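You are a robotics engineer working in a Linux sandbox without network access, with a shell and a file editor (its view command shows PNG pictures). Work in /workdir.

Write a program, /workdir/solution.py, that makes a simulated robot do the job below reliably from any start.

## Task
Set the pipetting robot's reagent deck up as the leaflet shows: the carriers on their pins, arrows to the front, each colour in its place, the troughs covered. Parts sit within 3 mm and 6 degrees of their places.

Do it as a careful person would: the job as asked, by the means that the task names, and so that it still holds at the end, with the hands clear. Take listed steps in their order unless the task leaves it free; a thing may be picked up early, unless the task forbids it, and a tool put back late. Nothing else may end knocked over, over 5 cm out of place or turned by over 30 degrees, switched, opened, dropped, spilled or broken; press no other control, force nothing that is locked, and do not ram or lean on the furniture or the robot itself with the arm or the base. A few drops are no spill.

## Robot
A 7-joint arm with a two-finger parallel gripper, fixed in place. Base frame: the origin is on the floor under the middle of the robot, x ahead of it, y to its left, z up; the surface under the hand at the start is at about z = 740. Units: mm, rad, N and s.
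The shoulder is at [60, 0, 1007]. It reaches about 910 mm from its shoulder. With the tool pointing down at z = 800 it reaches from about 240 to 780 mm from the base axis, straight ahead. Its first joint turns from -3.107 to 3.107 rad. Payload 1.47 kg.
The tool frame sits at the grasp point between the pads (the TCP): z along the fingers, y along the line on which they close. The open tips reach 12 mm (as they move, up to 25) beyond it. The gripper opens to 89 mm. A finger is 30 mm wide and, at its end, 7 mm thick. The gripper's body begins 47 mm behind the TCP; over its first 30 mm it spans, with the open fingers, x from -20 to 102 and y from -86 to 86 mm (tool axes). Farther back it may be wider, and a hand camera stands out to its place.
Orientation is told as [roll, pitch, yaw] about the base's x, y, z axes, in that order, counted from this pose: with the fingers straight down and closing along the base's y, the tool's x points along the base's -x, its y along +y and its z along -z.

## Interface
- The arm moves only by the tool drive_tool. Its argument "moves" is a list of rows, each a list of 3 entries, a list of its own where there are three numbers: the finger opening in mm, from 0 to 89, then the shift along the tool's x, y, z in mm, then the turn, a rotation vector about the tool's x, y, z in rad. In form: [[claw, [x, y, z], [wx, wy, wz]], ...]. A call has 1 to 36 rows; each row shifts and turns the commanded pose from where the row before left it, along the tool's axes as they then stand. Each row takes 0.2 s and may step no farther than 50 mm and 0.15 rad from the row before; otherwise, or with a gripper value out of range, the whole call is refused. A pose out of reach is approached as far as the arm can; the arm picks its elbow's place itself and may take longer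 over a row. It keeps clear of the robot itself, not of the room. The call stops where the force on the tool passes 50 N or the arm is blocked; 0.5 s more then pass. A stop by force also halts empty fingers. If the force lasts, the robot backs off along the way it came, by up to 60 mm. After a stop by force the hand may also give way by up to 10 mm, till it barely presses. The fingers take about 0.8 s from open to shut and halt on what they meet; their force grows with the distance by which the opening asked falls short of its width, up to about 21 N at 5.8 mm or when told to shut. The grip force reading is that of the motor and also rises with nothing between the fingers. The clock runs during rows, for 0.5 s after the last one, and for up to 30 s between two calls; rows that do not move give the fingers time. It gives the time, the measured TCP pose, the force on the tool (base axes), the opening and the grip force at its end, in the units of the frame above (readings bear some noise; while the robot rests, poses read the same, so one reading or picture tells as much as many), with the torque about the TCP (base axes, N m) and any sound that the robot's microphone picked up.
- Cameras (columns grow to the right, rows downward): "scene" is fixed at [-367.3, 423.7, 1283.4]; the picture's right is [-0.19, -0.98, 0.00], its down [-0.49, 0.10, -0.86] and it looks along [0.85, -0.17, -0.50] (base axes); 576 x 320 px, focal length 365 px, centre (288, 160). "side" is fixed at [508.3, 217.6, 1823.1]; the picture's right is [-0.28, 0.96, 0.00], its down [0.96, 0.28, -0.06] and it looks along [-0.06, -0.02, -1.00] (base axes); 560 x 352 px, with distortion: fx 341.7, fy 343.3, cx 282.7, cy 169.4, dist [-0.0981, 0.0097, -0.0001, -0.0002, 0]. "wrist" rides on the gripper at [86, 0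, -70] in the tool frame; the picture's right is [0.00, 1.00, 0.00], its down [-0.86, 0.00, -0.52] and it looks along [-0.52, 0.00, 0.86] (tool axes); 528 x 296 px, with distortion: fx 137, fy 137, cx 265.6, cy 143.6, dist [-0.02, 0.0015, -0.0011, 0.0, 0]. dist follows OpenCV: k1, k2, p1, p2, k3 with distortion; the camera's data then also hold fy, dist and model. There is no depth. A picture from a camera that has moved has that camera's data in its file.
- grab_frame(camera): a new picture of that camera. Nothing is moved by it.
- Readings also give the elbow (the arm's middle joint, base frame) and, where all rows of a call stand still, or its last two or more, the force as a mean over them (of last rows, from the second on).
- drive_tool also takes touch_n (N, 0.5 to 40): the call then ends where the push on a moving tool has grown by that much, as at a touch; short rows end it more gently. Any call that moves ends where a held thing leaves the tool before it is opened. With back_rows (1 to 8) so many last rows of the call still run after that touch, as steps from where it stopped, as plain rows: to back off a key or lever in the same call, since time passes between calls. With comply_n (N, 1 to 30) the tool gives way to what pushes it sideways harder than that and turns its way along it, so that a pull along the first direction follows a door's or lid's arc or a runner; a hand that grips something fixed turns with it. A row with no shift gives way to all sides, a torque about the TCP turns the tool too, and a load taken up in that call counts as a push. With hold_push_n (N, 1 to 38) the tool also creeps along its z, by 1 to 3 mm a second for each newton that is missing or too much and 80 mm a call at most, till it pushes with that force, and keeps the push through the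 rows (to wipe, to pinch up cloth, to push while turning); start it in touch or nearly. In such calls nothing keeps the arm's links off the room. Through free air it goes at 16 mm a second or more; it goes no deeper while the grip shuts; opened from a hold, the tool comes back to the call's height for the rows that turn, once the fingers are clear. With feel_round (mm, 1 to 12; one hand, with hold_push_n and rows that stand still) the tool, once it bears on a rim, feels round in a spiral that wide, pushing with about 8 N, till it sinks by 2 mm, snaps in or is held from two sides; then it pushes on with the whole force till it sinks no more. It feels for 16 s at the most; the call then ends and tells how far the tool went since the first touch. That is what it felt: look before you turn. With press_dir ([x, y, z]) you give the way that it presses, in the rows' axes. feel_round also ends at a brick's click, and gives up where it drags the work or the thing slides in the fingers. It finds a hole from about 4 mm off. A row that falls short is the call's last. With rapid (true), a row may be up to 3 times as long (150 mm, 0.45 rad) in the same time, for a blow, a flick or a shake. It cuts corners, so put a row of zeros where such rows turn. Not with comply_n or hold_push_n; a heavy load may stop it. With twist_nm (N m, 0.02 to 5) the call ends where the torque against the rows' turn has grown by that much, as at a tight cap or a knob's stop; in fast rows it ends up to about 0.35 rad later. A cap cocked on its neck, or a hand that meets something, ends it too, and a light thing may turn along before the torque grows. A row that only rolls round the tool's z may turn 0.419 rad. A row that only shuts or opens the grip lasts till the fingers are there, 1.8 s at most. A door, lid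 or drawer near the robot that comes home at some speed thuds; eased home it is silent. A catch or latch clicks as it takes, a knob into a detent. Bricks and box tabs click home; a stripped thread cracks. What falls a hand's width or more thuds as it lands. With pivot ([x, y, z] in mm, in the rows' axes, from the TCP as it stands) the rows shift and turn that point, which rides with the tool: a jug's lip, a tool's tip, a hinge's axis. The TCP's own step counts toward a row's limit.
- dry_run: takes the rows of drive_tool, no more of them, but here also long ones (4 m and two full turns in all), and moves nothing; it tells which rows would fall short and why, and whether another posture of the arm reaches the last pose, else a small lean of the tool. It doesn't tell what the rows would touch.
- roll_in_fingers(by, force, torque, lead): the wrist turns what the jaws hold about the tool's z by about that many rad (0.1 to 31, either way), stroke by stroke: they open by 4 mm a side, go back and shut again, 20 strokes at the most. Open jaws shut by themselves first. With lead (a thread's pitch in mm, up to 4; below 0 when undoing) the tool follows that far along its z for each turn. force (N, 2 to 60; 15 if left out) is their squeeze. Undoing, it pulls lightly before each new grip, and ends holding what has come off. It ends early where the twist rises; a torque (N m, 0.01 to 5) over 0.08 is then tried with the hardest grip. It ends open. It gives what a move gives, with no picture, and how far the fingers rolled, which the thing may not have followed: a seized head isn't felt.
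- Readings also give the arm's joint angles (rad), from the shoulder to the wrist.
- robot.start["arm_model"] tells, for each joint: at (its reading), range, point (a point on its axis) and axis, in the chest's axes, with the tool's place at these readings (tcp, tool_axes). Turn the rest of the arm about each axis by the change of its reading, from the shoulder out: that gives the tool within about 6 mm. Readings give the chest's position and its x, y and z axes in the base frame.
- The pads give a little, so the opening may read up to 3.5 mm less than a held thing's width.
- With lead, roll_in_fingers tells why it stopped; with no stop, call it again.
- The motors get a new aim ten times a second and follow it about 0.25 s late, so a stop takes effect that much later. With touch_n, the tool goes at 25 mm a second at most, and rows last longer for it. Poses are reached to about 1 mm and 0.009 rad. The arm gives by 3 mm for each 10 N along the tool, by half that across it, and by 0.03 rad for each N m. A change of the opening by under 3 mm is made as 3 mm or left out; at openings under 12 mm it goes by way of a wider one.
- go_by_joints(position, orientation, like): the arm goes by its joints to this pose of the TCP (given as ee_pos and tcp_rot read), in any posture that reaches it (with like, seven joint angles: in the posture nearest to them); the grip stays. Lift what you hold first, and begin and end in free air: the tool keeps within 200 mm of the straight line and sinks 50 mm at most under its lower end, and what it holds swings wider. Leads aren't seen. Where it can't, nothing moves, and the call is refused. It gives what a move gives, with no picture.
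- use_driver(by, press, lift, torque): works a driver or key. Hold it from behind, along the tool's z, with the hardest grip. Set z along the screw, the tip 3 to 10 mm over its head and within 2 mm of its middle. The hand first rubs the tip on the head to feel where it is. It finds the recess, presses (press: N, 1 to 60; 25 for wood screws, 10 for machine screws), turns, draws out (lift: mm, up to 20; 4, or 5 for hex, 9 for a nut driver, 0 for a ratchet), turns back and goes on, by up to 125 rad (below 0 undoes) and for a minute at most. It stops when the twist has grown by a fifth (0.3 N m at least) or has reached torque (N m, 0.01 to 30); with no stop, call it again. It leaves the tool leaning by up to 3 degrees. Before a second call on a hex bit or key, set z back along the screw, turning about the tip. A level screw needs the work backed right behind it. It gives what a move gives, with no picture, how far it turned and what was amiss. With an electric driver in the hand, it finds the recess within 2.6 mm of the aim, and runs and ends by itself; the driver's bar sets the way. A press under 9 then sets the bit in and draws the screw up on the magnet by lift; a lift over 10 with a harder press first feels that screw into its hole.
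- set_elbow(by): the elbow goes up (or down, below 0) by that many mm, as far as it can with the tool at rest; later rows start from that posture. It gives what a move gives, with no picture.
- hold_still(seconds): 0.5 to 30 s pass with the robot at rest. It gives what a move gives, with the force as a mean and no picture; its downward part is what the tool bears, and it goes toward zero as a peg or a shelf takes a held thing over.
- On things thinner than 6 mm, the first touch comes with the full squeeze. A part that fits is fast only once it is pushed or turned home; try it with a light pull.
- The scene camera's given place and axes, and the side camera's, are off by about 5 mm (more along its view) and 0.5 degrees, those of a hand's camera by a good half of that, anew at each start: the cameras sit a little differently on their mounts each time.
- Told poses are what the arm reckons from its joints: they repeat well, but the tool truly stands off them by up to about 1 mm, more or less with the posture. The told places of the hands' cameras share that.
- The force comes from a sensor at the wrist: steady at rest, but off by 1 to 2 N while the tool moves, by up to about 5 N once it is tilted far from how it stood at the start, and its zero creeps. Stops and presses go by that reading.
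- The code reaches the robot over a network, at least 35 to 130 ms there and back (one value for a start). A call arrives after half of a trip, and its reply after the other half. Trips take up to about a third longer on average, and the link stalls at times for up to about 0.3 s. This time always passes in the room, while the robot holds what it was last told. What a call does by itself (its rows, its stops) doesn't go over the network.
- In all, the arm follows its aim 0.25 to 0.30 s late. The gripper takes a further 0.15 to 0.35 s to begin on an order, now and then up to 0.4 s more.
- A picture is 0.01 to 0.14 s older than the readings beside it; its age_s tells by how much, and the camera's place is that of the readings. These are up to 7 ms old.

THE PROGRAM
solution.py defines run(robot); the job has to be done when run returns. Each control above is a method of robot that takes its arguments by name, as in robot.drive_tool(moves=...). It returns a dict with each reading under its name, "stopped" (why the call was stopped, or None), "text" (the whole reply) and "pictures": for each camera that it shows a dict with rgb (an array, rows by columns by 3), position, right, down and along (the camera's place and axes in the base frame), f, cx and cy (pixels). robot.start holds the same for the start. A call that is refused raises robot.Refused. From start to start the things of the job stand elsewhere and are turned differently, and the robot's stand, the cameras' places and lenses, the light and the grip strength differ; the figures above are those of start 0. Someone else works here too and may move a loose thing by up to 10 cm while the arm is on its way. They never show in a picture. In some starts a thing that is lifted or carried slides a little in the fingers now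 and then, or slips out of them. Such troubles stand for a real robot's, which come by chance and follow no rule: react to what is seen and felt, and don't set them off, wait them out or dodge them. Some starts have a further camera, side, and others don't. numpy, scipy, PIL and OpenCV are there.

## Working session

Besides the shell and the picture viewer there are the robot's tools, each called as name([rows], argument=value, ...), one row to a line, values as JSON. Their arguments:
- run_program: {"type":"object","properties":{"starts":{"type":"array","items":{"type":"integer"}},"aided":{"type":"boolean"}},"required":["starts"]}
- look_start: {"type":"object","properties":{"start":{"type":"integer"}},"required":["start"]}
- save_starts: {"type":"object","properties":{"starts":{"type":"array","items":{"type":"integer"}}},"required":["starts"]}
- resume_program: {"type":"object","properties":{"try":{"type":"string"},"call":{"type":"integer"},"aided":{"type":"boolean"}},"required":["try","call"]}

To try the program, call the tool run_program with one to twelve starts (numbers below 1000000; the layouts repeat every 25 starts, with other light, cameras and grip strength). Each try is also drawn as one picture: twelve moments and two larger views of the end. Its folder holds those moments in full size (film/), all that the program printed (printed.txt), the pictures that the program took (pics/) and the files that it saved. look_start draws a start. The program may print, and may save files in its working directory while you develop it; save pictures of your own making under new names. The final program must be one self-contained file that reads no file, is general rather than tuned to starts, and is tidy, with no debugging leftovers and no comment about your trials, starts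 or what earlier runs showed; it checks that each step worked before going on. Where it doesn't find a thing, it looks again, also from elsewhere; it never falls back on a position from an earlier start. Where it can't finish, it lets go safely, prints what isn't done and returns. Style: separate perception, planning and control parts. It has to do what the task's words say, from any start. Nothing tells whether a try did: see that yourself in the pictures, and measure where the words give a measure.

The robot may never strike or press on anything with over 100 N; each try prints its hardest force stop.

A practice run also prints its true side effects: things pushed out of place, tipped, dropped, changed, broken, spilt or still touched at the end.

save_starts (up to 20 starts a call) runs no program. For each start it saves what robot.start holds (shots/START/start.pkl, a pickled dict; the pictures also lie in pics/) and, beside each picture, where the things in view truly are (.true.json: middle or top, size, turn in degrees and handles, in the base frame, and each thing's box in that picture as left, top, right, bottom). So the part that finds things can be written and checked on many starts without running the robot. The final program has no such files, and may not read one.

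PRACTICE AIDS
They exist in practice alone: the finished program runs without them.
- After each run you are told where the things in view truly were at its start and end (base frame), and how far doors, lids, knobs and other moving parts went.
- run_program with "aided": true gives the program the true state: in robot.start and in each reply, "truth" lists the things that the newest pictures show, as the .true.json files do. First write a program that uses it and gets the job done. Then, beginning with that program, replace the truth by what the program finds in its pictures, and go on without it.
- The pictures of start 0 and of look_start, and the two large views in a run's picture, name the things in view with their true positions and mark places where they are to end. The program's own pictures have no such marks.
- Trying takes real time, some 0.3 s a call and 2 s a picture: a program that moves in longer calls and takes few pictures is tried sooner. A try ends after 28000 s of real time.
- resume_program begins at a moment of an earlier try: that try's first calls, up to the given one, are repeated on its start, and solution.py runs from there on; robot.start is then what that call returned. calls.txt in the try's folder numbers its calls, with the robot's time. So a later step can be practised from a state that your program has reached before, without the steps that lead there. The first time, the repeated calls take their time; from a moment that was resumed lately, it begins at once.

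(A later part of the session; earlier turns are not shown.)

```bash
cd /workdir && cat src/e_perception.py | tail -n +331
```

```text
        """The map with everything on it grown sideways, or shrunk if by is below zero."""
        disc = cv2.getStructuringElement(cv2.MORPH_ELLIPSE, (2 * abs(by) + 1,) * 2)
        return Relief(self.deck, (cv2.dilate if by > 0 else cv2.erode)(self.heights, disc))


def level(part, T):
    """The nearest pose in which the part lies flat, and the angle that it is off that."""
    ups = [(stance @ twin)[2, :3] for stance in part.stances for twin in part.twins]
    ups += [unit(T[2, :3] * [1, 1, 0])] if part.symmetry == 0 else []
    up = T[:3, :3] @ max(ups, key=lambda up: up @ T[2, :3])
    middle, angle = carry(T, part.shape.middle), np.arccos(min(1, up[2]))
    return pose(middle, unit(np.cross(up, Z)) * angle) @ shifted(T, -middle), angle


def judge(shape, T, views, solids):
    """How well one pose fits the pictures in colour and in edges, and how many edges it shows."""
    return np.ravel(matches(shape, T[None], views, 0.7, 1, [solid.moved(T) for solid in shape.solids] + solids))


def closeness(shape, T, views, solids):
    """How finely a pose's edges lie on those of the pictures, from 0 to 1."""
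    offsets, weights = np.hstack([trace(shape, T, view, 1.5, solids)[2:] for view in views])
    return (weights / (1 + (offsets / 0.4) ** 2)).sum() / (len(weights) + 1)


def hollowness(shape, T, views, solids):
    """How surely the pictures show a mouth where a pose has it: above zero for shade within a lighter rim,
    below zero for a plain face, and zero if that face is out of sight.
    """
    total = 0.0
    for view in views:
        sight = view.eye - carry(T, shape.mouth.mean(0))
        slant = unit(sight) @ T[:3, 2]
        rim = view.colours_at(carry(T, shape.mouth), solids)
        within = view.colours_at(carry(T, np.vstack([shape.mouth * [k, k, 1] for k in (0.2, 0.45, 0.7)])), solids)
        if slant > 0.22 and min(len(rim), len(within) / 3) > 0.6 * len(shape.mouth):
            shade = np.log(np.median(rim.sum(1)) / np.percentile(within.sum(1), 20))
            note('shade', slant, norm(sight), shade)
            total += np.clip(shade - SHADE, -SHADE, SHADE) * (slant / norm(sight)) ** 2
    return total


def shows(shape, T, views, solids, strictness=1.0):
    """Whether the pictures bear out that the shape has this pose."""
    note('shows', judge(shape, T, views, solids))
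    return (judge(shape, T, views, solids) > strictness * ENOUGH).all()


def refine(part, T, views, solids, ground, reaches=(4, 3, 2, 1.5)):
    """Fit a part's pose.  It is taken to lie level unless it clearly tilts, as on an edge it may."""
    shape, can_yaw = part.shape, part.symmetry > 0 or abs(T[2, 2]) < 0.5
    slack = [*(5 - 3.5 * abs(T[2, :3])), 0.15, 0.15, 0.15 * bool(part.symmetry)]
    free = fit(shape, T, views, slack, solids, reaches, T[:3, :3])
    flat, angle = level(part, free)
    slack = [5, 5, 1.5, 0, 0, 0.1 * can_yaw]
    if angle * shape.size.max() < 3.5:
        return fit(shape, flat, views, slack, solids, (1.5, 1.5))
    flat = fit(shape, settle(shape, flat[None], ground)[0], views, slack, solids, reaches)
    doubt = 1.05 if np.ptp(ground(carry(free, shape.corners))) > 2 else 1.3
    as_flat, as_free = (judge(shape, T, views, solids)[:2].prod() for T in (flat, free))
    return flat if doubt * as_flat > as_free else free


class Bench:
    """What is known of the bench: the deck, the leaflet, the parts and the camera's errors."""

    def __init__(self):
        self.parts, self.rng = leaflet_steps(), np.random.default_rng(0)
        self.board, self.plate, self.sheet = deck_shape(True), deck_shape(False), leaflet_shape()
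        self.deck = self.leaflet = self.white = self.floor = self.wide_floors = None
        self.mount = np.eye(4)

    def view(self, picture, tool, opening):
        view = View(picture, tool, opening)
        return view if self.white is None else view.correct(self.mount, self.white)

    def loose_solids(self, without=None):
        solids = [] if self.leaflet is None else [solid.moved(self.leaflet) for solid in self.sheet.solids]
        return solids + [solid for part in self.parts if part is not without and part.pose is not None
                         for solid in part.solids]

    def solids(self, without=None):
        return [solid.moved(self.deck) for solid in self.board.solids] + self.loose_solids(without)

    def ground(self, part):
        """What the part could rest on.  The pocket that is meant for it is hollow."""
        ground = self.floor.plus(self.loose_solids(part))
        if part.bearer is not None and part.bearer.is_seated:
            goal = self.goal(part)
            ground.heights[Relief(self.deck).plus([part.shape.solids[0].moved(goal)]).heights > goal[2, 3]] = goal[2, 3]
        return ground.widened(-2)

    def floor_within(self, margin):
        """The highest point of the bench and the deck within the margin of each spot."""
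        if margin not in self.wide_floors:
            self.wide_floors[margin] = self.floor.widened(margin)
        return self.wide_floors[margin]

    def _lay_deck(self, deck):
        self.deck, self.wide_floors = deck, {}
        self.floor = Relief(deck).plus([solid.moved(deck) for solid in self.board.solids])

    def goal(self, part):
        """The pose that a part has in its place."""
        return (self.deck if part.bearer is None else part.bearer.pose) @ pose(part.seat)

    def is_home(self, part, T):
        """Whether a part with this pose sits in its place."""
        off = inverse(self.goal(part)) @ T
        turn = abs(wrap(np.arctan2(off[1, 0], off[0, 0]) * part.symmetry)) / max(1, part.symmetry)
        note('miss', part, off)
        is_in_line = max(tilt(off), turn) < min(0.09, 5 / part.shape.size.max())
        return is_in_line and norm(off[:2, 3]) < 4 and abs(off[2, 3]) < 2.3

    def _find_standing(self, shape, colour, views, table, region):
        """The pose of a large thing that stands on the bench with its front to the robot, or None."""
        found = search(shape, colour, [UPRIGHT], views, lambda p: np.full(p.shape[:-1], table), region, 8000, self.rng)
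        if not found:
            return None
        found = [T if inverse(T)[1, 3] < 0 else T @ spin(Z * np.pi) for T in found]
        found = np.array([fit(shape, T, views, [20, 20, 0, 0, 0, 0.1], reaches=(6, 4, 3, 2)) for T in found])
        colour, edge, shown = matches(shape, found, views, 1)
        best = np.argmax(colour * edge)
        note('standing', colour, edge, shown)
        return found[best] if colour[best] > 0.35 and edge[best] > 0.3 and shown[best] > 40 else None

    def find_deck(self, views):
        deck = self._find_standing(self.board, "plate", views, TABLE, lambda p: norm(p[..., :2]) < 900)
        if deck is not None:
            self._lay_deck(deck)
        return deck is not None

    def find_leaflet(self, views):
        def is_behind_board(points):
            return carry(inverse(self.deck), points)[..., 1] > 120

        self.leaflet = self._find_standing(self.sheet, "white", views, self.deck[2, 3], is_behind_board)
        return self.leaflet is not None

    def calibrate(self, views):
        """Fit the camera's mount and white balance to views of the deck plate from several sides."""
        deck, self.mount = fit(self.plate, self.deck, views, [10, 10, 1, 0.005, 0.005, 0.03],
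                               reaches=(8, 6, 4, 3, 2, 1.5, 1.5), mount=np.eye(4))
        self._lay_deck(pose(deck[:3, 3], Z * np.arctan2(deck[1, 0], deck[0, 0])))
        skin = self.plate.skin["plate"]
        points = carry(self.deck, skin[skin[:, 1, 2] > 0.9, 0])
        self.white = np.median(np.vstack([view.colours_at(points) for view in views]), axis=0)
        for view in views:
            view.correct(self.mount, self.white)
        return shows(self.plate, self.deck, views, [])

    def _best_fit(self, part, views, near, radius, effort):
        """The pose that fits best among those found by search, the last one known and the part's place."""
        def region(points):
            x, y, _ = np.moveaxis(carry(inverse(self.deck), points), -1, 0)
            inside = (abs(x) < 580) & (y > -230) & (y < 400)
            return inside if near is None else inside & (norm((points - near)[..., :2]) < radius)

        def worth(T):
            colour, edge, shown = judge(part.shape, T, views, solids)
            return colour * (edge + 0.05) * np.sqrt(shown) * (0.8 if level(part, T)[1] > 0.01 else 1)

        def fine_worth(T):
            """A carrier on end shows little of its pockets, so it is taken to face as it did."""
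            is_on_end = part.symmetry > 0 and abs(T[2, 1]) > 0.9
            is_as_before = part.pose is not None and norm(turn_between(T, part.pose)) < 0.5
            return worth(T) * closeness(part.shape, T, views, solids) * (1.4 if is_on_end and is_as_before else 1)

        solids, ground = self.solids(part), self.ground(part)
        found = search(part.shape, part.colour, part.stances, views, ground, region, 3000 * effort, self.rng)[:3]
        found += [] if part.pose is None else [part.pose]
        best = max((refine(part, T, views, solids, ground) for T in found), key=worth, default=None)
        if best is not None:
            best = max(best, *(refine(part, best @ flip, views, solids, ground) for flip in part.flips), key=fine_worth)
        if near is not None and part.can_be_seated and region(self.goal(part)[:3, 3]):
            home = fit(part.shape, self.goal(part), views, [0.6, 0.6, 0.1, 0, 0, 0.01], solids, (2.5, 1.5))
            note('home', part, home, best, worth)
            best = home if best is None or worth(home) > 0.85 * worth(best) else best
        if best is not None and part.shape.mouth is not None:
            best = max(best, best @ part.flips[0], key=lambda T: hollowness(part.shape, T, views, solids))
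        note('find', part, best, views)
        return best

    def find(self, part, views, near=None, radius=NUDGE, effort=1):
        """Search for a part near a point, or all over the bench, and note its pose if it is found."""
        best = self._best_fit(part, views, near, radius, effort) if views else None
        if best is None or not shows(part.shape, best, views, self.solids(part)):
            return False
        part.pose = best
        return True

    def is_there(self, part, views):
        """Whether a part lies where it was last seen, for all that the pictures show of that spot."""
        def is_near(T, within):
            return T is not None and norm(carry(T, part.shape.middle) - part.middle) < within

        solids = self.solids(part)
        if judge(part.shape, part.pose, views, solids)[2] < 1.5 * ENOUGH[2]:
            return True
        slack = [4, 4, 0.5, 0.01, 0.01, 0.03 * bool(part.symmetry)]
        seen = fit(part.shape, part.pose, views, slack, solids, (3, 2, 1.5))
        note('confirm', part, seen, views)
        if shows(part.shape, seen, views, solids, 1.15):
            return is_near(seen, 4.5)
        best = self._best_fit(part, views, part.middle, NUDGE, 1)
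        return is_near(best, 9) and shows(part.shape, best, views, solids, LENIENT)

    def is_in_sight(self, part, view):
        points = carry(part.pose, part.shape.corners)
        return norm(points.mean(0) - view.eye) < 300 and view.sees(points, self.solids(part)).mean() > 0.7

    def in_hand(self, part, expected, view):
        """The pose of a held part, which can only have sunk or swung between the pads; None if unseen.

        The edges that run from pad to pad tell most, since shade blurs those beside the pads.
        """
        def merits(guesses, blur):
            colour, edge, shown = matches(crossbars, guesses, [view], blur, 1, pads)
            return colour * (edge + 0.1) * np.sqrt(np.minimum(shown / 20, 1.2))

        shape, tool = part.shape, view.tool
        crossbars = shape.with_edges_along(tool[:3, 1] @ expected[:3, :3])
        pads = [solid.moved(tool) for solid in finger_solids(view.opening - 3)]
        drops, swings = np.array(list(itertools.product(np.arange(-6, 24, 1.5), np.arange(-12, 13) * 0.05))).T
        pivot, down = tool @ pose((0, 0, tip_reach(view.opening) - 10)), unit(-tool[2, :3] * [1, 0, 1])
        guesses = pivot @ poses(np.outer(drops, down), matrices(np.outer(swings, Y))) @ inverse(pivot) @ expected
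        odds = np.where(swings == 0, 1, 0.8 / (1 + (swings / 0.3) ** 2)) / (1 + (drops / 30) ** 2)
        scores = odds * merits(guesses, 1.2)
        best = [np.argmax(scores * (swings == 0)), *np.argsort(-scores)[:5]]
        starts = [(T, [0.25 + 2 * swing, 0.3, 1, 0.002, 0.018 if swing else 0.003, 0.002], (2.5, 1.5, 1.5))
                  for T, swing in zip(guesses[best], abs(swings[best]))]
        starts.append((expected, [0.7, 0.3, 0.7, 0.002, 0.003, 0.002], (5, 3, 1.5)))
        fitted = [fit(shape, T, [view], slack, pads, reaches, tool[:3, :3]) for T, slack, reaches in starts]
        scores = merits(np.array(fitted), 0.7) * np.sqrt([closeness(shape, T, [view], pads) for T in fitted])
        T = fitted[np.argmax(scores * np.append(odds[best], 1))]
        note('in hand', part, T, [view], expected, 10 * scores)
        return T if shows(crossbars, T, [view], pads, LENIENT) else None

    def seat_as_seen(self, part, view, held):
        """A part's place as it shows in a picture from just above it."""
        shape, T = (self.plate, self.deck) if part.bearer is None else (part.bearer.shape, part.bearer.pose)
        solids = [s.moved(held) for s in part.shape.solids] + self.loose_solids(part.bearer)
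        slack = [0.6, 0.6, 0, 0, 0, 0.5 / shape.size.max()]
        return fit(shape, T, [view], slack, solids, (2, 1.5, 1.5)) @ pose(part.seat)
```

```bash
cd /workdir && cat src/f_planning.py src/g_control.py
```

```text
# ======================================================================== planning

MARGINS = (1, 3, 6, 12, 24)                                # steps of clearance round the hand
TIGHTNESS = np.array([np.inf, 1.6, 0.5, 0.15, 0.03, 0])    # the cost of keeping so many of them
PLAY = 10.0                # how much wider than a part the fingers open
APPROACH = 60.0            # the straight way in to a grip, and out of it
TRAVEL = 85.0              # the least height above the bench for travelling
MOST_LEAN = 1.1
TWISTS = (0, -0.25, 0.25, -0.5, 0.5, -0.65, 0.65)          # by how much the shutting fingers may swing a part


@cache
def hand_points(opening):
    """Points that cover the hand and its camera, in the tool's frame."""
    fingers = [solid.surface(6 if solid.radius < 30 else 12) for solid in finger_solids(opening)]
    body = [Solid(s.frame, s.half + 4, s.is_round).surface(14 if s.radius < 100 else 28)
            for s in HAND_SOLIDS + CAMERA_SOLIDS]
    return np.vstack(fingers + body)


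def gripping_points(width, opening):
    """The hand's surface with the fingers open, and the fingertips as they stand when shut."""
    shut = hand_points(width)
    return np.vstack([hand_points(opening), shut[shut[:, 2] > tip_reach(width) - 1]])


class Room:
    """The free space over the bench.  Away from the board and the parts, things that are
    no business of this job may stand; the hand is kept above the height of those.
    """

    def __init__(self, bench, without=None):
        table = bench.deck[2, 3]
        bare = Relief(bench.deck)
        self.things = bare.plus(bench.loose_solids(without))
        known = bench.floor.plus([s for part in bench.parts if part.pose is not None for s in part.solids])
        away = cv2.distanceTransform((known.heights < table + 1).astype(np.uint8), cv2.DIST_L2, 5)
        strange = table + np.select([away > 130, away > 72], [150, 105], np.maximum(0, 1.4 * (away - 25)))
        if bench.leaflet is None:
            strange[:, 150 - Relief.CORNER[1]:] = table + 280
        self.strange, self.layers = Relief(bench.deck, strange.astype(np.float32)), []
        for margin in MARGINS:
            things = self.things.widened(margin).heights
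            layer = np.maximum(bench.floor_within(margin).heights + 1.5, things + 0.7 * margin * (things > table))
            self.layers.append(np.maximum(layer, self.strange.heights) if margin > 1 else layer)
        self.layers = np.dstack(self.layers)

    def clearance(self, tools, points):
        """How many of the margins the points keep, for each of a stack of tool poses."""
        def count(batch):
            spots = carry(batch, points)
            cells = self.things.cells(spots)
            return (spots[..., 2:] > self.layers[cells[..., 0], cells[..., 1]]).all(1).sum(1)

        return in_batches(count, tools, 100000 // len(points))

    def risk(self, tools, points):
        """The cost of each tool pose for coming close to things or into unknown space; inf where it collides."""
        def intrusion(batch):
            spots = carry(batch, points)
            return (self.strange(spots) - spots[..., 2]).max(1, initial=0)

        clearance = self.clearance(tools, points)
        costs = TIGHTNESS[clearance]
        costs[clearance == 1] += in_batches(intrusion, tools[clearance == 1], 100000 // len(points)) / 6
        return costs


@dataclass
class Grips:
    """Ways to hold a part: tool poses in the part's frame, the widths held and how poor each is."""
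    tools: np.ndarray
    widths: np.ndarray
    costs: np.ndarray

    def only(self, chosen):
        return Grips(self.tools[chosen], self.widths[chosen], self.costs[chosen])


def grips_on(hold, side):
    """Grips that close on a solid along the x axis of a side: all round it, at several depths."""
    half = abs(hold.half @ side[:3, :3])
    across = [0] if hold.is_round else between(-half[1], half[1], 1.5)
    face = np.array(list(itertools.product([0], across, between(-half[2], half[2], 1.5))))
    for pitch in np.arange(24) * np.pi / 12 if half[0] < 32 else ():
        frame = spin(X * pitch) @ tool_pose((0, 0, 0), np.pi / 2)
        x, _, z = carry(inverse(frame), face).T
        for shift in (0, -6, 6, -13, 13, -30, 30, -50, 50, -70, 70):
            under = z[abs(x - shift) < 13]
            if not len(under) or abs(shift) > x.max() + 1:
                continue
            for depth in (4, 6, 8.5, 11, 14, 17, 21, 26, 32):
                tip = under.min() + depth
                area = ((under < tip) & (under > tip - 35)).sum() * (20 if hold.is_round else 2.25)
                if area > min(70, 28 * half.min()) and tip < under.max() + 14:
                    tool = hold.frame @ side @ frame @ pose((shift, 0, tip - tip_reach(2 * half[0])))
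                    yield tool, 2 * half[0], 120 / area + 0.004 * abs(shift) + (depth < 5)


@cache
def all_grips(part):
    sides = [spin(Z * turn) for turn in np.arange(4 // (part.symmetry or 4)) * np.pi / 2]
    sides += ON_SIDE[::part.symmetry] if part.symmetry else []
    found = [grip for hold in part.shape.holds for side in sides for grip in grips_on(hold, side)]
    return Grips(*map(np.array, zip(*found)))


def fits_hand(part, tool, width):
    """Whether the part, so held, touches nothing but the pads."""
    points = carry(inverse(tool), part.shape.hull)
    knuckles = Solid.between((-15, 15), (-45, 45), (-60, tip_reach(width) - 46))
    return (min(solid.gap(points).min() for solid in finger_solids(width + 3) + [knuckles]) > 1.2
            and min(solid.gap(points).min() for solid in HAND_SOLIDS + CAMERA_SOLIDS) > 5)


def lean_of(tools):
    """The angle by which the fingers point away from straight down."""
    return np.arccos(np.clip(-tools[..., 2, 2], -1, 1))


def opening_for(width, twist=0.0):
    return min(FULL_OPENING, (width + 34 * abs(np.sin(twist))) / np.cos(twist) + PLAY)


@dataclass
class Transfer:
    """One move of a part: how it is gripped and where it is put."""
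    cost: float
    grip: np.ndarray            # the tool in the part's frame, once the fingers are shut
    width: float
    target: np.ndarray          # the part's pose when it is put down
    is_seat: bool               # whether that is its place, or only a spot to grip it anew
    pick: np.ndarray = None     # the tool's pose for the grip
    twist: float = 0.0          # by how much that is turned from the line of the part


class Planner:
    """Chooses viewpoints, routes, grips and spots to put things down."""

    def __init__(self, kinematics, bench, camera):
        self.kinematics, self.bench, self.camera = kinematics, bench, camera
        self.failures = []          # tool poses at which a grip did not work

    def bearing(self, point):
        return np.arctan2(*(point - self.kinematics.shoulder)[1::-1])

    def order(self):
        """The parts in the leaflet's order; the carriers, which share a step, nearest first."""
        carriers = [part for part in self.bench.parts if part.bearer is None and part.pose is not None]
        carriers.sort(key=lambda part: norm(part.middle - self.kinematics.shoulder))
        return carriers + [part for part in self.bench.parts if part not in carriers]

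    def strain(self, tools):
        """The cost of the arm's posture at each tool pose; inf out of reach."""
        joints, reached = self.kinematics.solve(tools)
        elbow, wrist, roll = joints[:, 3], joints[:, 5], abs(joints[:, 6])
        cost = np.maximum(0, 1 - elbow) + 3 * np.maximum(0, elbow - 2.65) + 4 * np.maximum(0, 0.3 - wrist)
        return np.where(reached, cost + 0.01 * roll ** 2 + 0.5 * (roll > 2.65), np.inf)

    def viewpoint(self, room, points, reach, turn, lean, taken=()):
        """A free pose from which the camera sees the points: about this far off, turned from the
        arm's bearing and leant as wished, and from another side than the views already taken.
        """
        target = points.mean(0)
        wishes = np.array(list(itertools.product((1, 1.25, 1.6), np.arange(-8, 8) * np.pi / 8,
                                                 lean + np.array([0, -0.25, 0.25, -0.5, 0.5]))))
        tools = np.array([tool_pose(target, self.bearing(target) + turn + more, leant) for _, more, leant in wishes])
        sights = tools[:, :3, :3] @ self.camera[:3, :3] @ unit(np.array([0, -0.33, 1]))
        eyes = target - reach * wishes[:, :1] * sights
        tools[:, :3, 3] = eyes - tools[:, :3, :3] @ self.camera[:3, 3]
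        tools[:, 2, 3] = np.maximum(tools[:, 2, 3], self.bench.deck[2, 3] + TRAVEL + 15)
        lines = points + np.linspace(0.05, 0.9, 18)[:, None, None, None] * (eyes[:, None] - points)
        cost = 2 * (room.things(lines) > lines[..., 2]).any(0).mean(1)
        cost += 1.5 * (wishes[:, 0] - 1) + 0.3 * abs(wishes[:, 1]) + 0.8 * abs(wishes[:, 2] - lean)
        for view in taken:
            cost += 2.5 * np.maximum(0, 0.6 - norm(sights - unit(target - view.eye)))
        cost += self.strain(tools) + np.where(room.clearance(tools, hand_points(FULL_OPENING)) < 5, np.inf, 0)
        return tools[cost.argmin()] if np.isfinite(cost.min()) else None

    def _ways_up(self, tool, points, height):
        """Lists of stops that take the tool up to a height over the bench: straight up as far as
        the arm reaches, and from there also on toward the bench's front or toward the robot.
        """
        deck = self.bench.deck
        lift = max(0, deck[2, 3] + height - carry(tool, points)[:, 2].min())
        steps = [shifted(tool, Z * lift * share) for share in np.linspace(1, 0, 6)]
        top = steps[self.kinematics.solve(steps)[1].argmax()]
        forward = -deck[:3, 1] * max(0, (inverse(deck) @ tool)[1, 3] + 20)
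        inward = 100 * unit((self.kinematics.shoulder - tool[:3, 3]) * [1, 1, 0])
        return [top], [top, shifted(steps[0], forward)], [top, shifted(steps[0], inward)]

    def _arcs(self, stops):
        """A path through the stops along arcs of the joints; None if one is out of reach."""
        joints, reached = self.kinematics.solve(stops)
        path = [stops[0]]
        for (a, b), (first, last) in zip(itertools.pairwise(joints), itertools.pairwise(stops)):
            shares = between(0, 1, 1 / max(1, distance(first, last) / 38, abs(b - a).max() / 0.125))
            arc = self.kinematics.forward(a + shares[:, None] * (b - a))[0]
            arc[:, 2, 3] = first[2, 3] + shares * (last[2, 3] - first[2, 3])
            path += [*arc, last]
        return path if reached[1:].all() else None

    def route(self, room, start, goal, points):
        """The shortest of the clearest paths for the tool: up, across and straight down; or None."""
        options = []
        for height in TRAVEL + np.array([0, 25, 55, 95, 150, 220]):
            ways = itertools.product(self._ways_up(start, points, height), self._ways_up(goal, points, height))
            options += [(height + 60 * len(up + down), up + down[::-1]) for up, down in ways]
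        best, most = None, 1
        for _, stops in sorted(options, key=lambda option: option[0]):
            path = self._arcs(stops)
            clearance = 0 if path is None else room.clearance(np.array(path), points).min()
            if clearance > most:
                best, most = path + [goal], clearance
            if most == len(MARGINS):
                break
        return best

    def _effort(self, room, tools, points):
        """The cost of bringing the hand's points straight in to each tool pose, and away again."""
        cost = np.max([room.risk(tools @ pose((0, 0, -back)), points) for back in (0, APPROACH / 2, APPROACH)], 0)
        free = np.isfinite(cost)
        if free.any():
            hover = tools[free] @ pose((0, 0, -APPROACH))
            cost[free] += np.max([self.strain(way) for way in (tools[free], hover, shifted(hover, 60 * Z))], 0)
        return cost + 0.7 * lean_of(tools) ** 2

    def _handling(self, room, part, T, grips, twist=0.0):
        """For each grip the cost of using it on the part at pose T, and the best tool pose for that.

        With a twist the hand comes in turned about the vertical, and the fingers swing the part in line.
        """
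        tools = T @ part.twins @ grips.tools[:, None]
        tools[..., :3, :3] = spin(Z * twist)[:3, :3] @ tools[..., :3, :3]
        costs = np.full(tools.shape[:2], np.inf)
        for width in np.unique(grips.widths):
            tips = np.array(list(itertools.product((-15, 15), (-width / 2 - 5, width / 2 + 5), [tip_reach(width)])))
            wanted = (grips.widths == width) & np.isfinite(grips.costs)
            family, twin = np.nonzero(wanted[:, None] & (lean_of(tools) < MOST_LEAN))
            keep = room.clearance(tools[family, twin], tips) > 0
            keep &= np.isin(family, [i for i in set(family[keep]) if fits_hand(part, grips.tools[i], width)])
            family, twin = family[keep], twin[keep]
            if len(family):
                chosen = tools[family, twin]
                cost = self._effort(room, chosen, gripping_points(width, opening_for(width, twist)))
                if twist:
                    swung = shifted(chosen @ np.linalg.inv(grips.tools[family]), 6 * Z)
                    cost[room.clearance(swung, part.shape.corners) == 0] = np.inf
                lever = norm((carry(chosen, (0, 0, 12)) - carry(T, part.shape.middle))[:, :2])
                costs[family, twin] = cost + (lever / 70) ** 2
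        for failure in self.failures:
            costs += 1.5 / (1 + (((tools - failure) / [0.4, 0.4, 0.4, 10]) ** 2).sum((-1, -2)))
        return costs.min(1), tools[np.arange(len(tools)), costs.argmin(1)]

    def _putting(self, room, part, T, grips, is_seat):
        """The best of the grips to put a part down at pose T, as a transfer that lacks its pick."""
        costs, tools = self._handling(room, part, T, grips)
        costs = grips.costs + (2 if is_seat else 1) * costs
        best = costs.argmin()
        grip = grips.tools[best]
        return Transfer(costs[best], grip, grips.widths[best], tools[best] @ inverse(grip), is_seat)

    def _parkings(self, room, part, stance):
        """For each of several headings, the best free and level spot for the part in a stance."""
        deck, floor = self.bench.deck, self.bench.floor
        is_free = (room.things.heights < deck[2, 3] + 1) & (floor.heights > deck[2, 3] + 1)
        is_free &= floor.widened(1).heights == floor.widened(-1).heights
        space = Relief(deck, cv2.distanceTransform(is_free.astype(np.uint8), cv2.DIST_L2, 5))
        spots = carry(deck, at_height(np.mgrid[-390:400:15, -120:100:15].reshape(2, -1).T, 0))
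        spots = spots[floor(spots) < deck[2, 3] + BOARD + 1]
        comfort = abs(norm((spots - self.kinematics.shoulder)[:, :2]) - 470)
        for heading in np.arange(12 if tilt(stance) else 12 // (part.symmetry or 12)) * np.pi / 6:
            turn = (deck @ spin(Z * heading) @ stance)[:3, :3]
            places = poses(spots - turn @ part.shape.middle, np.tile(turn, (len(spots), 1, 1)))
            free = space(carry(places, part.shape.corners)).min(1)
            best = np.argmax(np.minimum(free, 55) - 0.1 * comfort - 100 * (free < 10))
            if free[best] >= 10:
                yield settle(part.shape, places[[best]], floor)[0]

    def _parking(self, room, part, grips):
        """The best way to a free spot, judged together with the best next move from there."""
        every = all_grips(part)
        seating = every.costs + 2 * self._handling(room, part, self.bench.goal(part), every)[0]
        righting = every.costs + 4 + 2 * lean_of(every.tools) ** 2
        onward = Grips(every.tools, every.widths, np.minimum(seating, righting)).only(lean_of(every.tools) < 1.6)
        plans = []
        for stance in part.stances[:-1]:
            for spot in self._parkings(room, part, stance):
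                plan = self._putting(room, part, spot, grips, False)
                if np.isfinite(plan.cost):
                    plan.cost += 1.5 + min(20, (onward.costs + self._handling(room, part, spot, onward)[0]).min())
                    plans.append(plan)
            if any(plan.cost < grips.costs.min() + 6 for plan in plans):
                break
        return plans

    def _destination(self, room, part, grips, may_seat):
        """Where to go with a part, and by which of the grips; None if there is no way."""
        plans = [self._putting(room, part, self.bench.goal(part), grips, True)] if may_seat else []
        if not plans or plans[0].cost > grips.costs.min() + 2.5:
            plans += self._parking(room, part, grips)
        note('destination', part, [round(float(plan.cost), 2) for plan in plans])
        return min((plan for plan in plans if np.isfinite(plan.cost)), key=lambda plan: plan.cost, default=None)

    def _transfer(self, room, part, grips, twists, may_seat):
        """The best move by one of these grips, twisted only if a straight grip is poor; or None."""
        ways = []
        for twist in twists:
            costs, picks = self._handling(room, part, part.pose, grips, twist)
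            ways.append((grips.costs + costs + 3 * abs(twist), picks, twist))
            if ways[0][0].min() < 3:
                break
        costs, picks, twist = min(ways, key=lambda way: way[0].min())
        if not np.isfinite(costs.min()):
            return None
        plan = self._destination(room, part, Grips(grips.tools, grips.widths, costs), may_seat)
        if plan is not None:
            plan.pick, plan.twist = picks[(grips.tools == plan.grip).all((1, 2)).argmax()], twist
            note('transfer', part, plan, twist, costs.min())
        return plan

    def transfer(self, room, part, may_seat=True):
        """Plan the next move of a part, trying the plain grips first; None if there is no way."""
        every = all_grips(part)
        if may_seat and tilt(part.pose) < 0.1:
            plain = every.only(lean_of(every.tools) < 0.1)
            costs, _ = self._handling(room, part, self.bench.goal(part), plain)
            plan = self._transfer(room, part, plain.only(costs < 0.3), [0], True) if costs.min() < 0.3 else None
            if plan is not None and plan.cost < 0.8:
                return plan
        return self._transfer(room, part, every, TWISTS if part.symmetry else [0], may_seat)

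    def put_down(self, room, part, plan, may_seat):
        """Plan anew where a held part goes, after it has shifted in the fingers; None if nowhere."""
        return self._destination(room, part, Grips(plan.grip[None], np.array([plan.width]), np.zeros(1)), may_seat)

    def in_the_way(self, part, T, margin):
        """The other loose parts within a margin of a part at pose T or above it, nearest first."""
        path = [solid.moved(shifted(T, up * Z)) for solid in part.shape.solids for up in (0, 20, 40, 60)]
        gaps = {other: min(solid.gap(carry(other.pose, other.shape.hull)).min() for solid in path)
                for other in self.bench.parts if other is not part and other.pose is not None and not other.is_seated}
        return sorted((other for other, gap in gaps.items() if gap < margin), key=gaps.get)

    def can_hold(self, room, tool, width):
        """Whether the arm reaches a tool pose, with room to open the fingers there."""
        points = gripping_points(width, opening_for(width))
        return room.clearance(tool[None], points)[0] > 0 and np.isfinite(self.strain(tool[None])[0])

# ========================================================================= control

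class Arm:
    """Moves the tool along straight lines and keeps track of the commanded pose."""

    def __init__(self, robot):
        self.robot, self.reading = robot, robot.start
        self.claw, self.aim = FULL_OPENING, self.pose

    @property
    def pose(self):
        turn = Rotation.from_euler("xyz", self.reading["tcp_rot"]).as_matrix()
        return pose(self.reading["ee_pos"], turn @ FINGERS_DOWN)

    @property
    def opening(self):
        return self.reading["gripper_width"]

    @property
    def joints(self):
        return np.array(self.reading["joint angles"])

    def follow(self, path, step=48.0, **guard):
        """Go through the poses of a path; tell whether the last one was reached."""
        stops = [self.aim]
        for goal in path:
            start = stops[-1]
            count = int(max(distance(start, goal) / step, norm(turn_between(start, goal)) / 0.145)) + 1
            stops += [blend(start, goal, (i + 1) / count) for i in range(count)]
        stops.append(stops[-1])
        return all(self._drive(stops[first:first + 37], guard) for first in range(0, len(stops) - 1, 36))

    def _drive(self, stops, guard):
        """Make one call; the longer its way, the more the reading counts as the new commanded pose."""
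        steps = [inverse(a) @ b for a, b in itertools.pairwise(stops)]
        rows = [[self.claw, s[:3, 3].tolist(), turn_between(np.eye(4), s).tolist()] for s in steps]
        self.reading = self.robot.drive_tool(moves=rows, **guard)
        now, goal = self.pose, stops[-1]
        arrived = (self.reading["stopped"] is None and distance(now, goal) < 4
                   and norm(turn_between(now, goal)) < 0.03)
        trust = min(1.0, 0.25 + distance(stops[0], goal) / 300) if arrived else 1.0
        self.aim = blend(goal, now, trust)
        return arrived

    def set_opening(self, opening):
        self.claw = float(np.clip(opening, 0, FULL_OPENING))
        self.reading = self.robot.drive_tool(moves=[[self.claw, [0, 0, 0], [0, 0, 0]]] * 3)

    def take_posture(self, goal, joints):
        """Go to a pose by the joints, in the posture nearest to the given one."""
        angles = Rotation.from_matrix(goal[:3, :3] @ FINGERS_DOWN).as_euler("xyz")
        try:
            self.reading = self.robot.go_by_joints(
                position=goal[:3, 3].tolist(), orientation=angles.tolist(), like=joints.tolist())
        except self.robot.Refused:
            return False
        self.aim = self.pose
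        return True

    def feel_in(self, spiral, push):
        """Press a held part straight down and feel round till it sinks into its place."""
        self.reading = self.robot.drive_tool(moves=[[self.claw, [0, 0, 0], [0, 0, 0]]] * 4, hold_push_n=push,
                                             feel_round=spiral, press_dir=(-self.pose[2, :3]).tolist())
        self.aim = self.pose

    def picture(self):
        return self.robot.grab_frame(camera="wrist")["pictures"]["wrist"]
```

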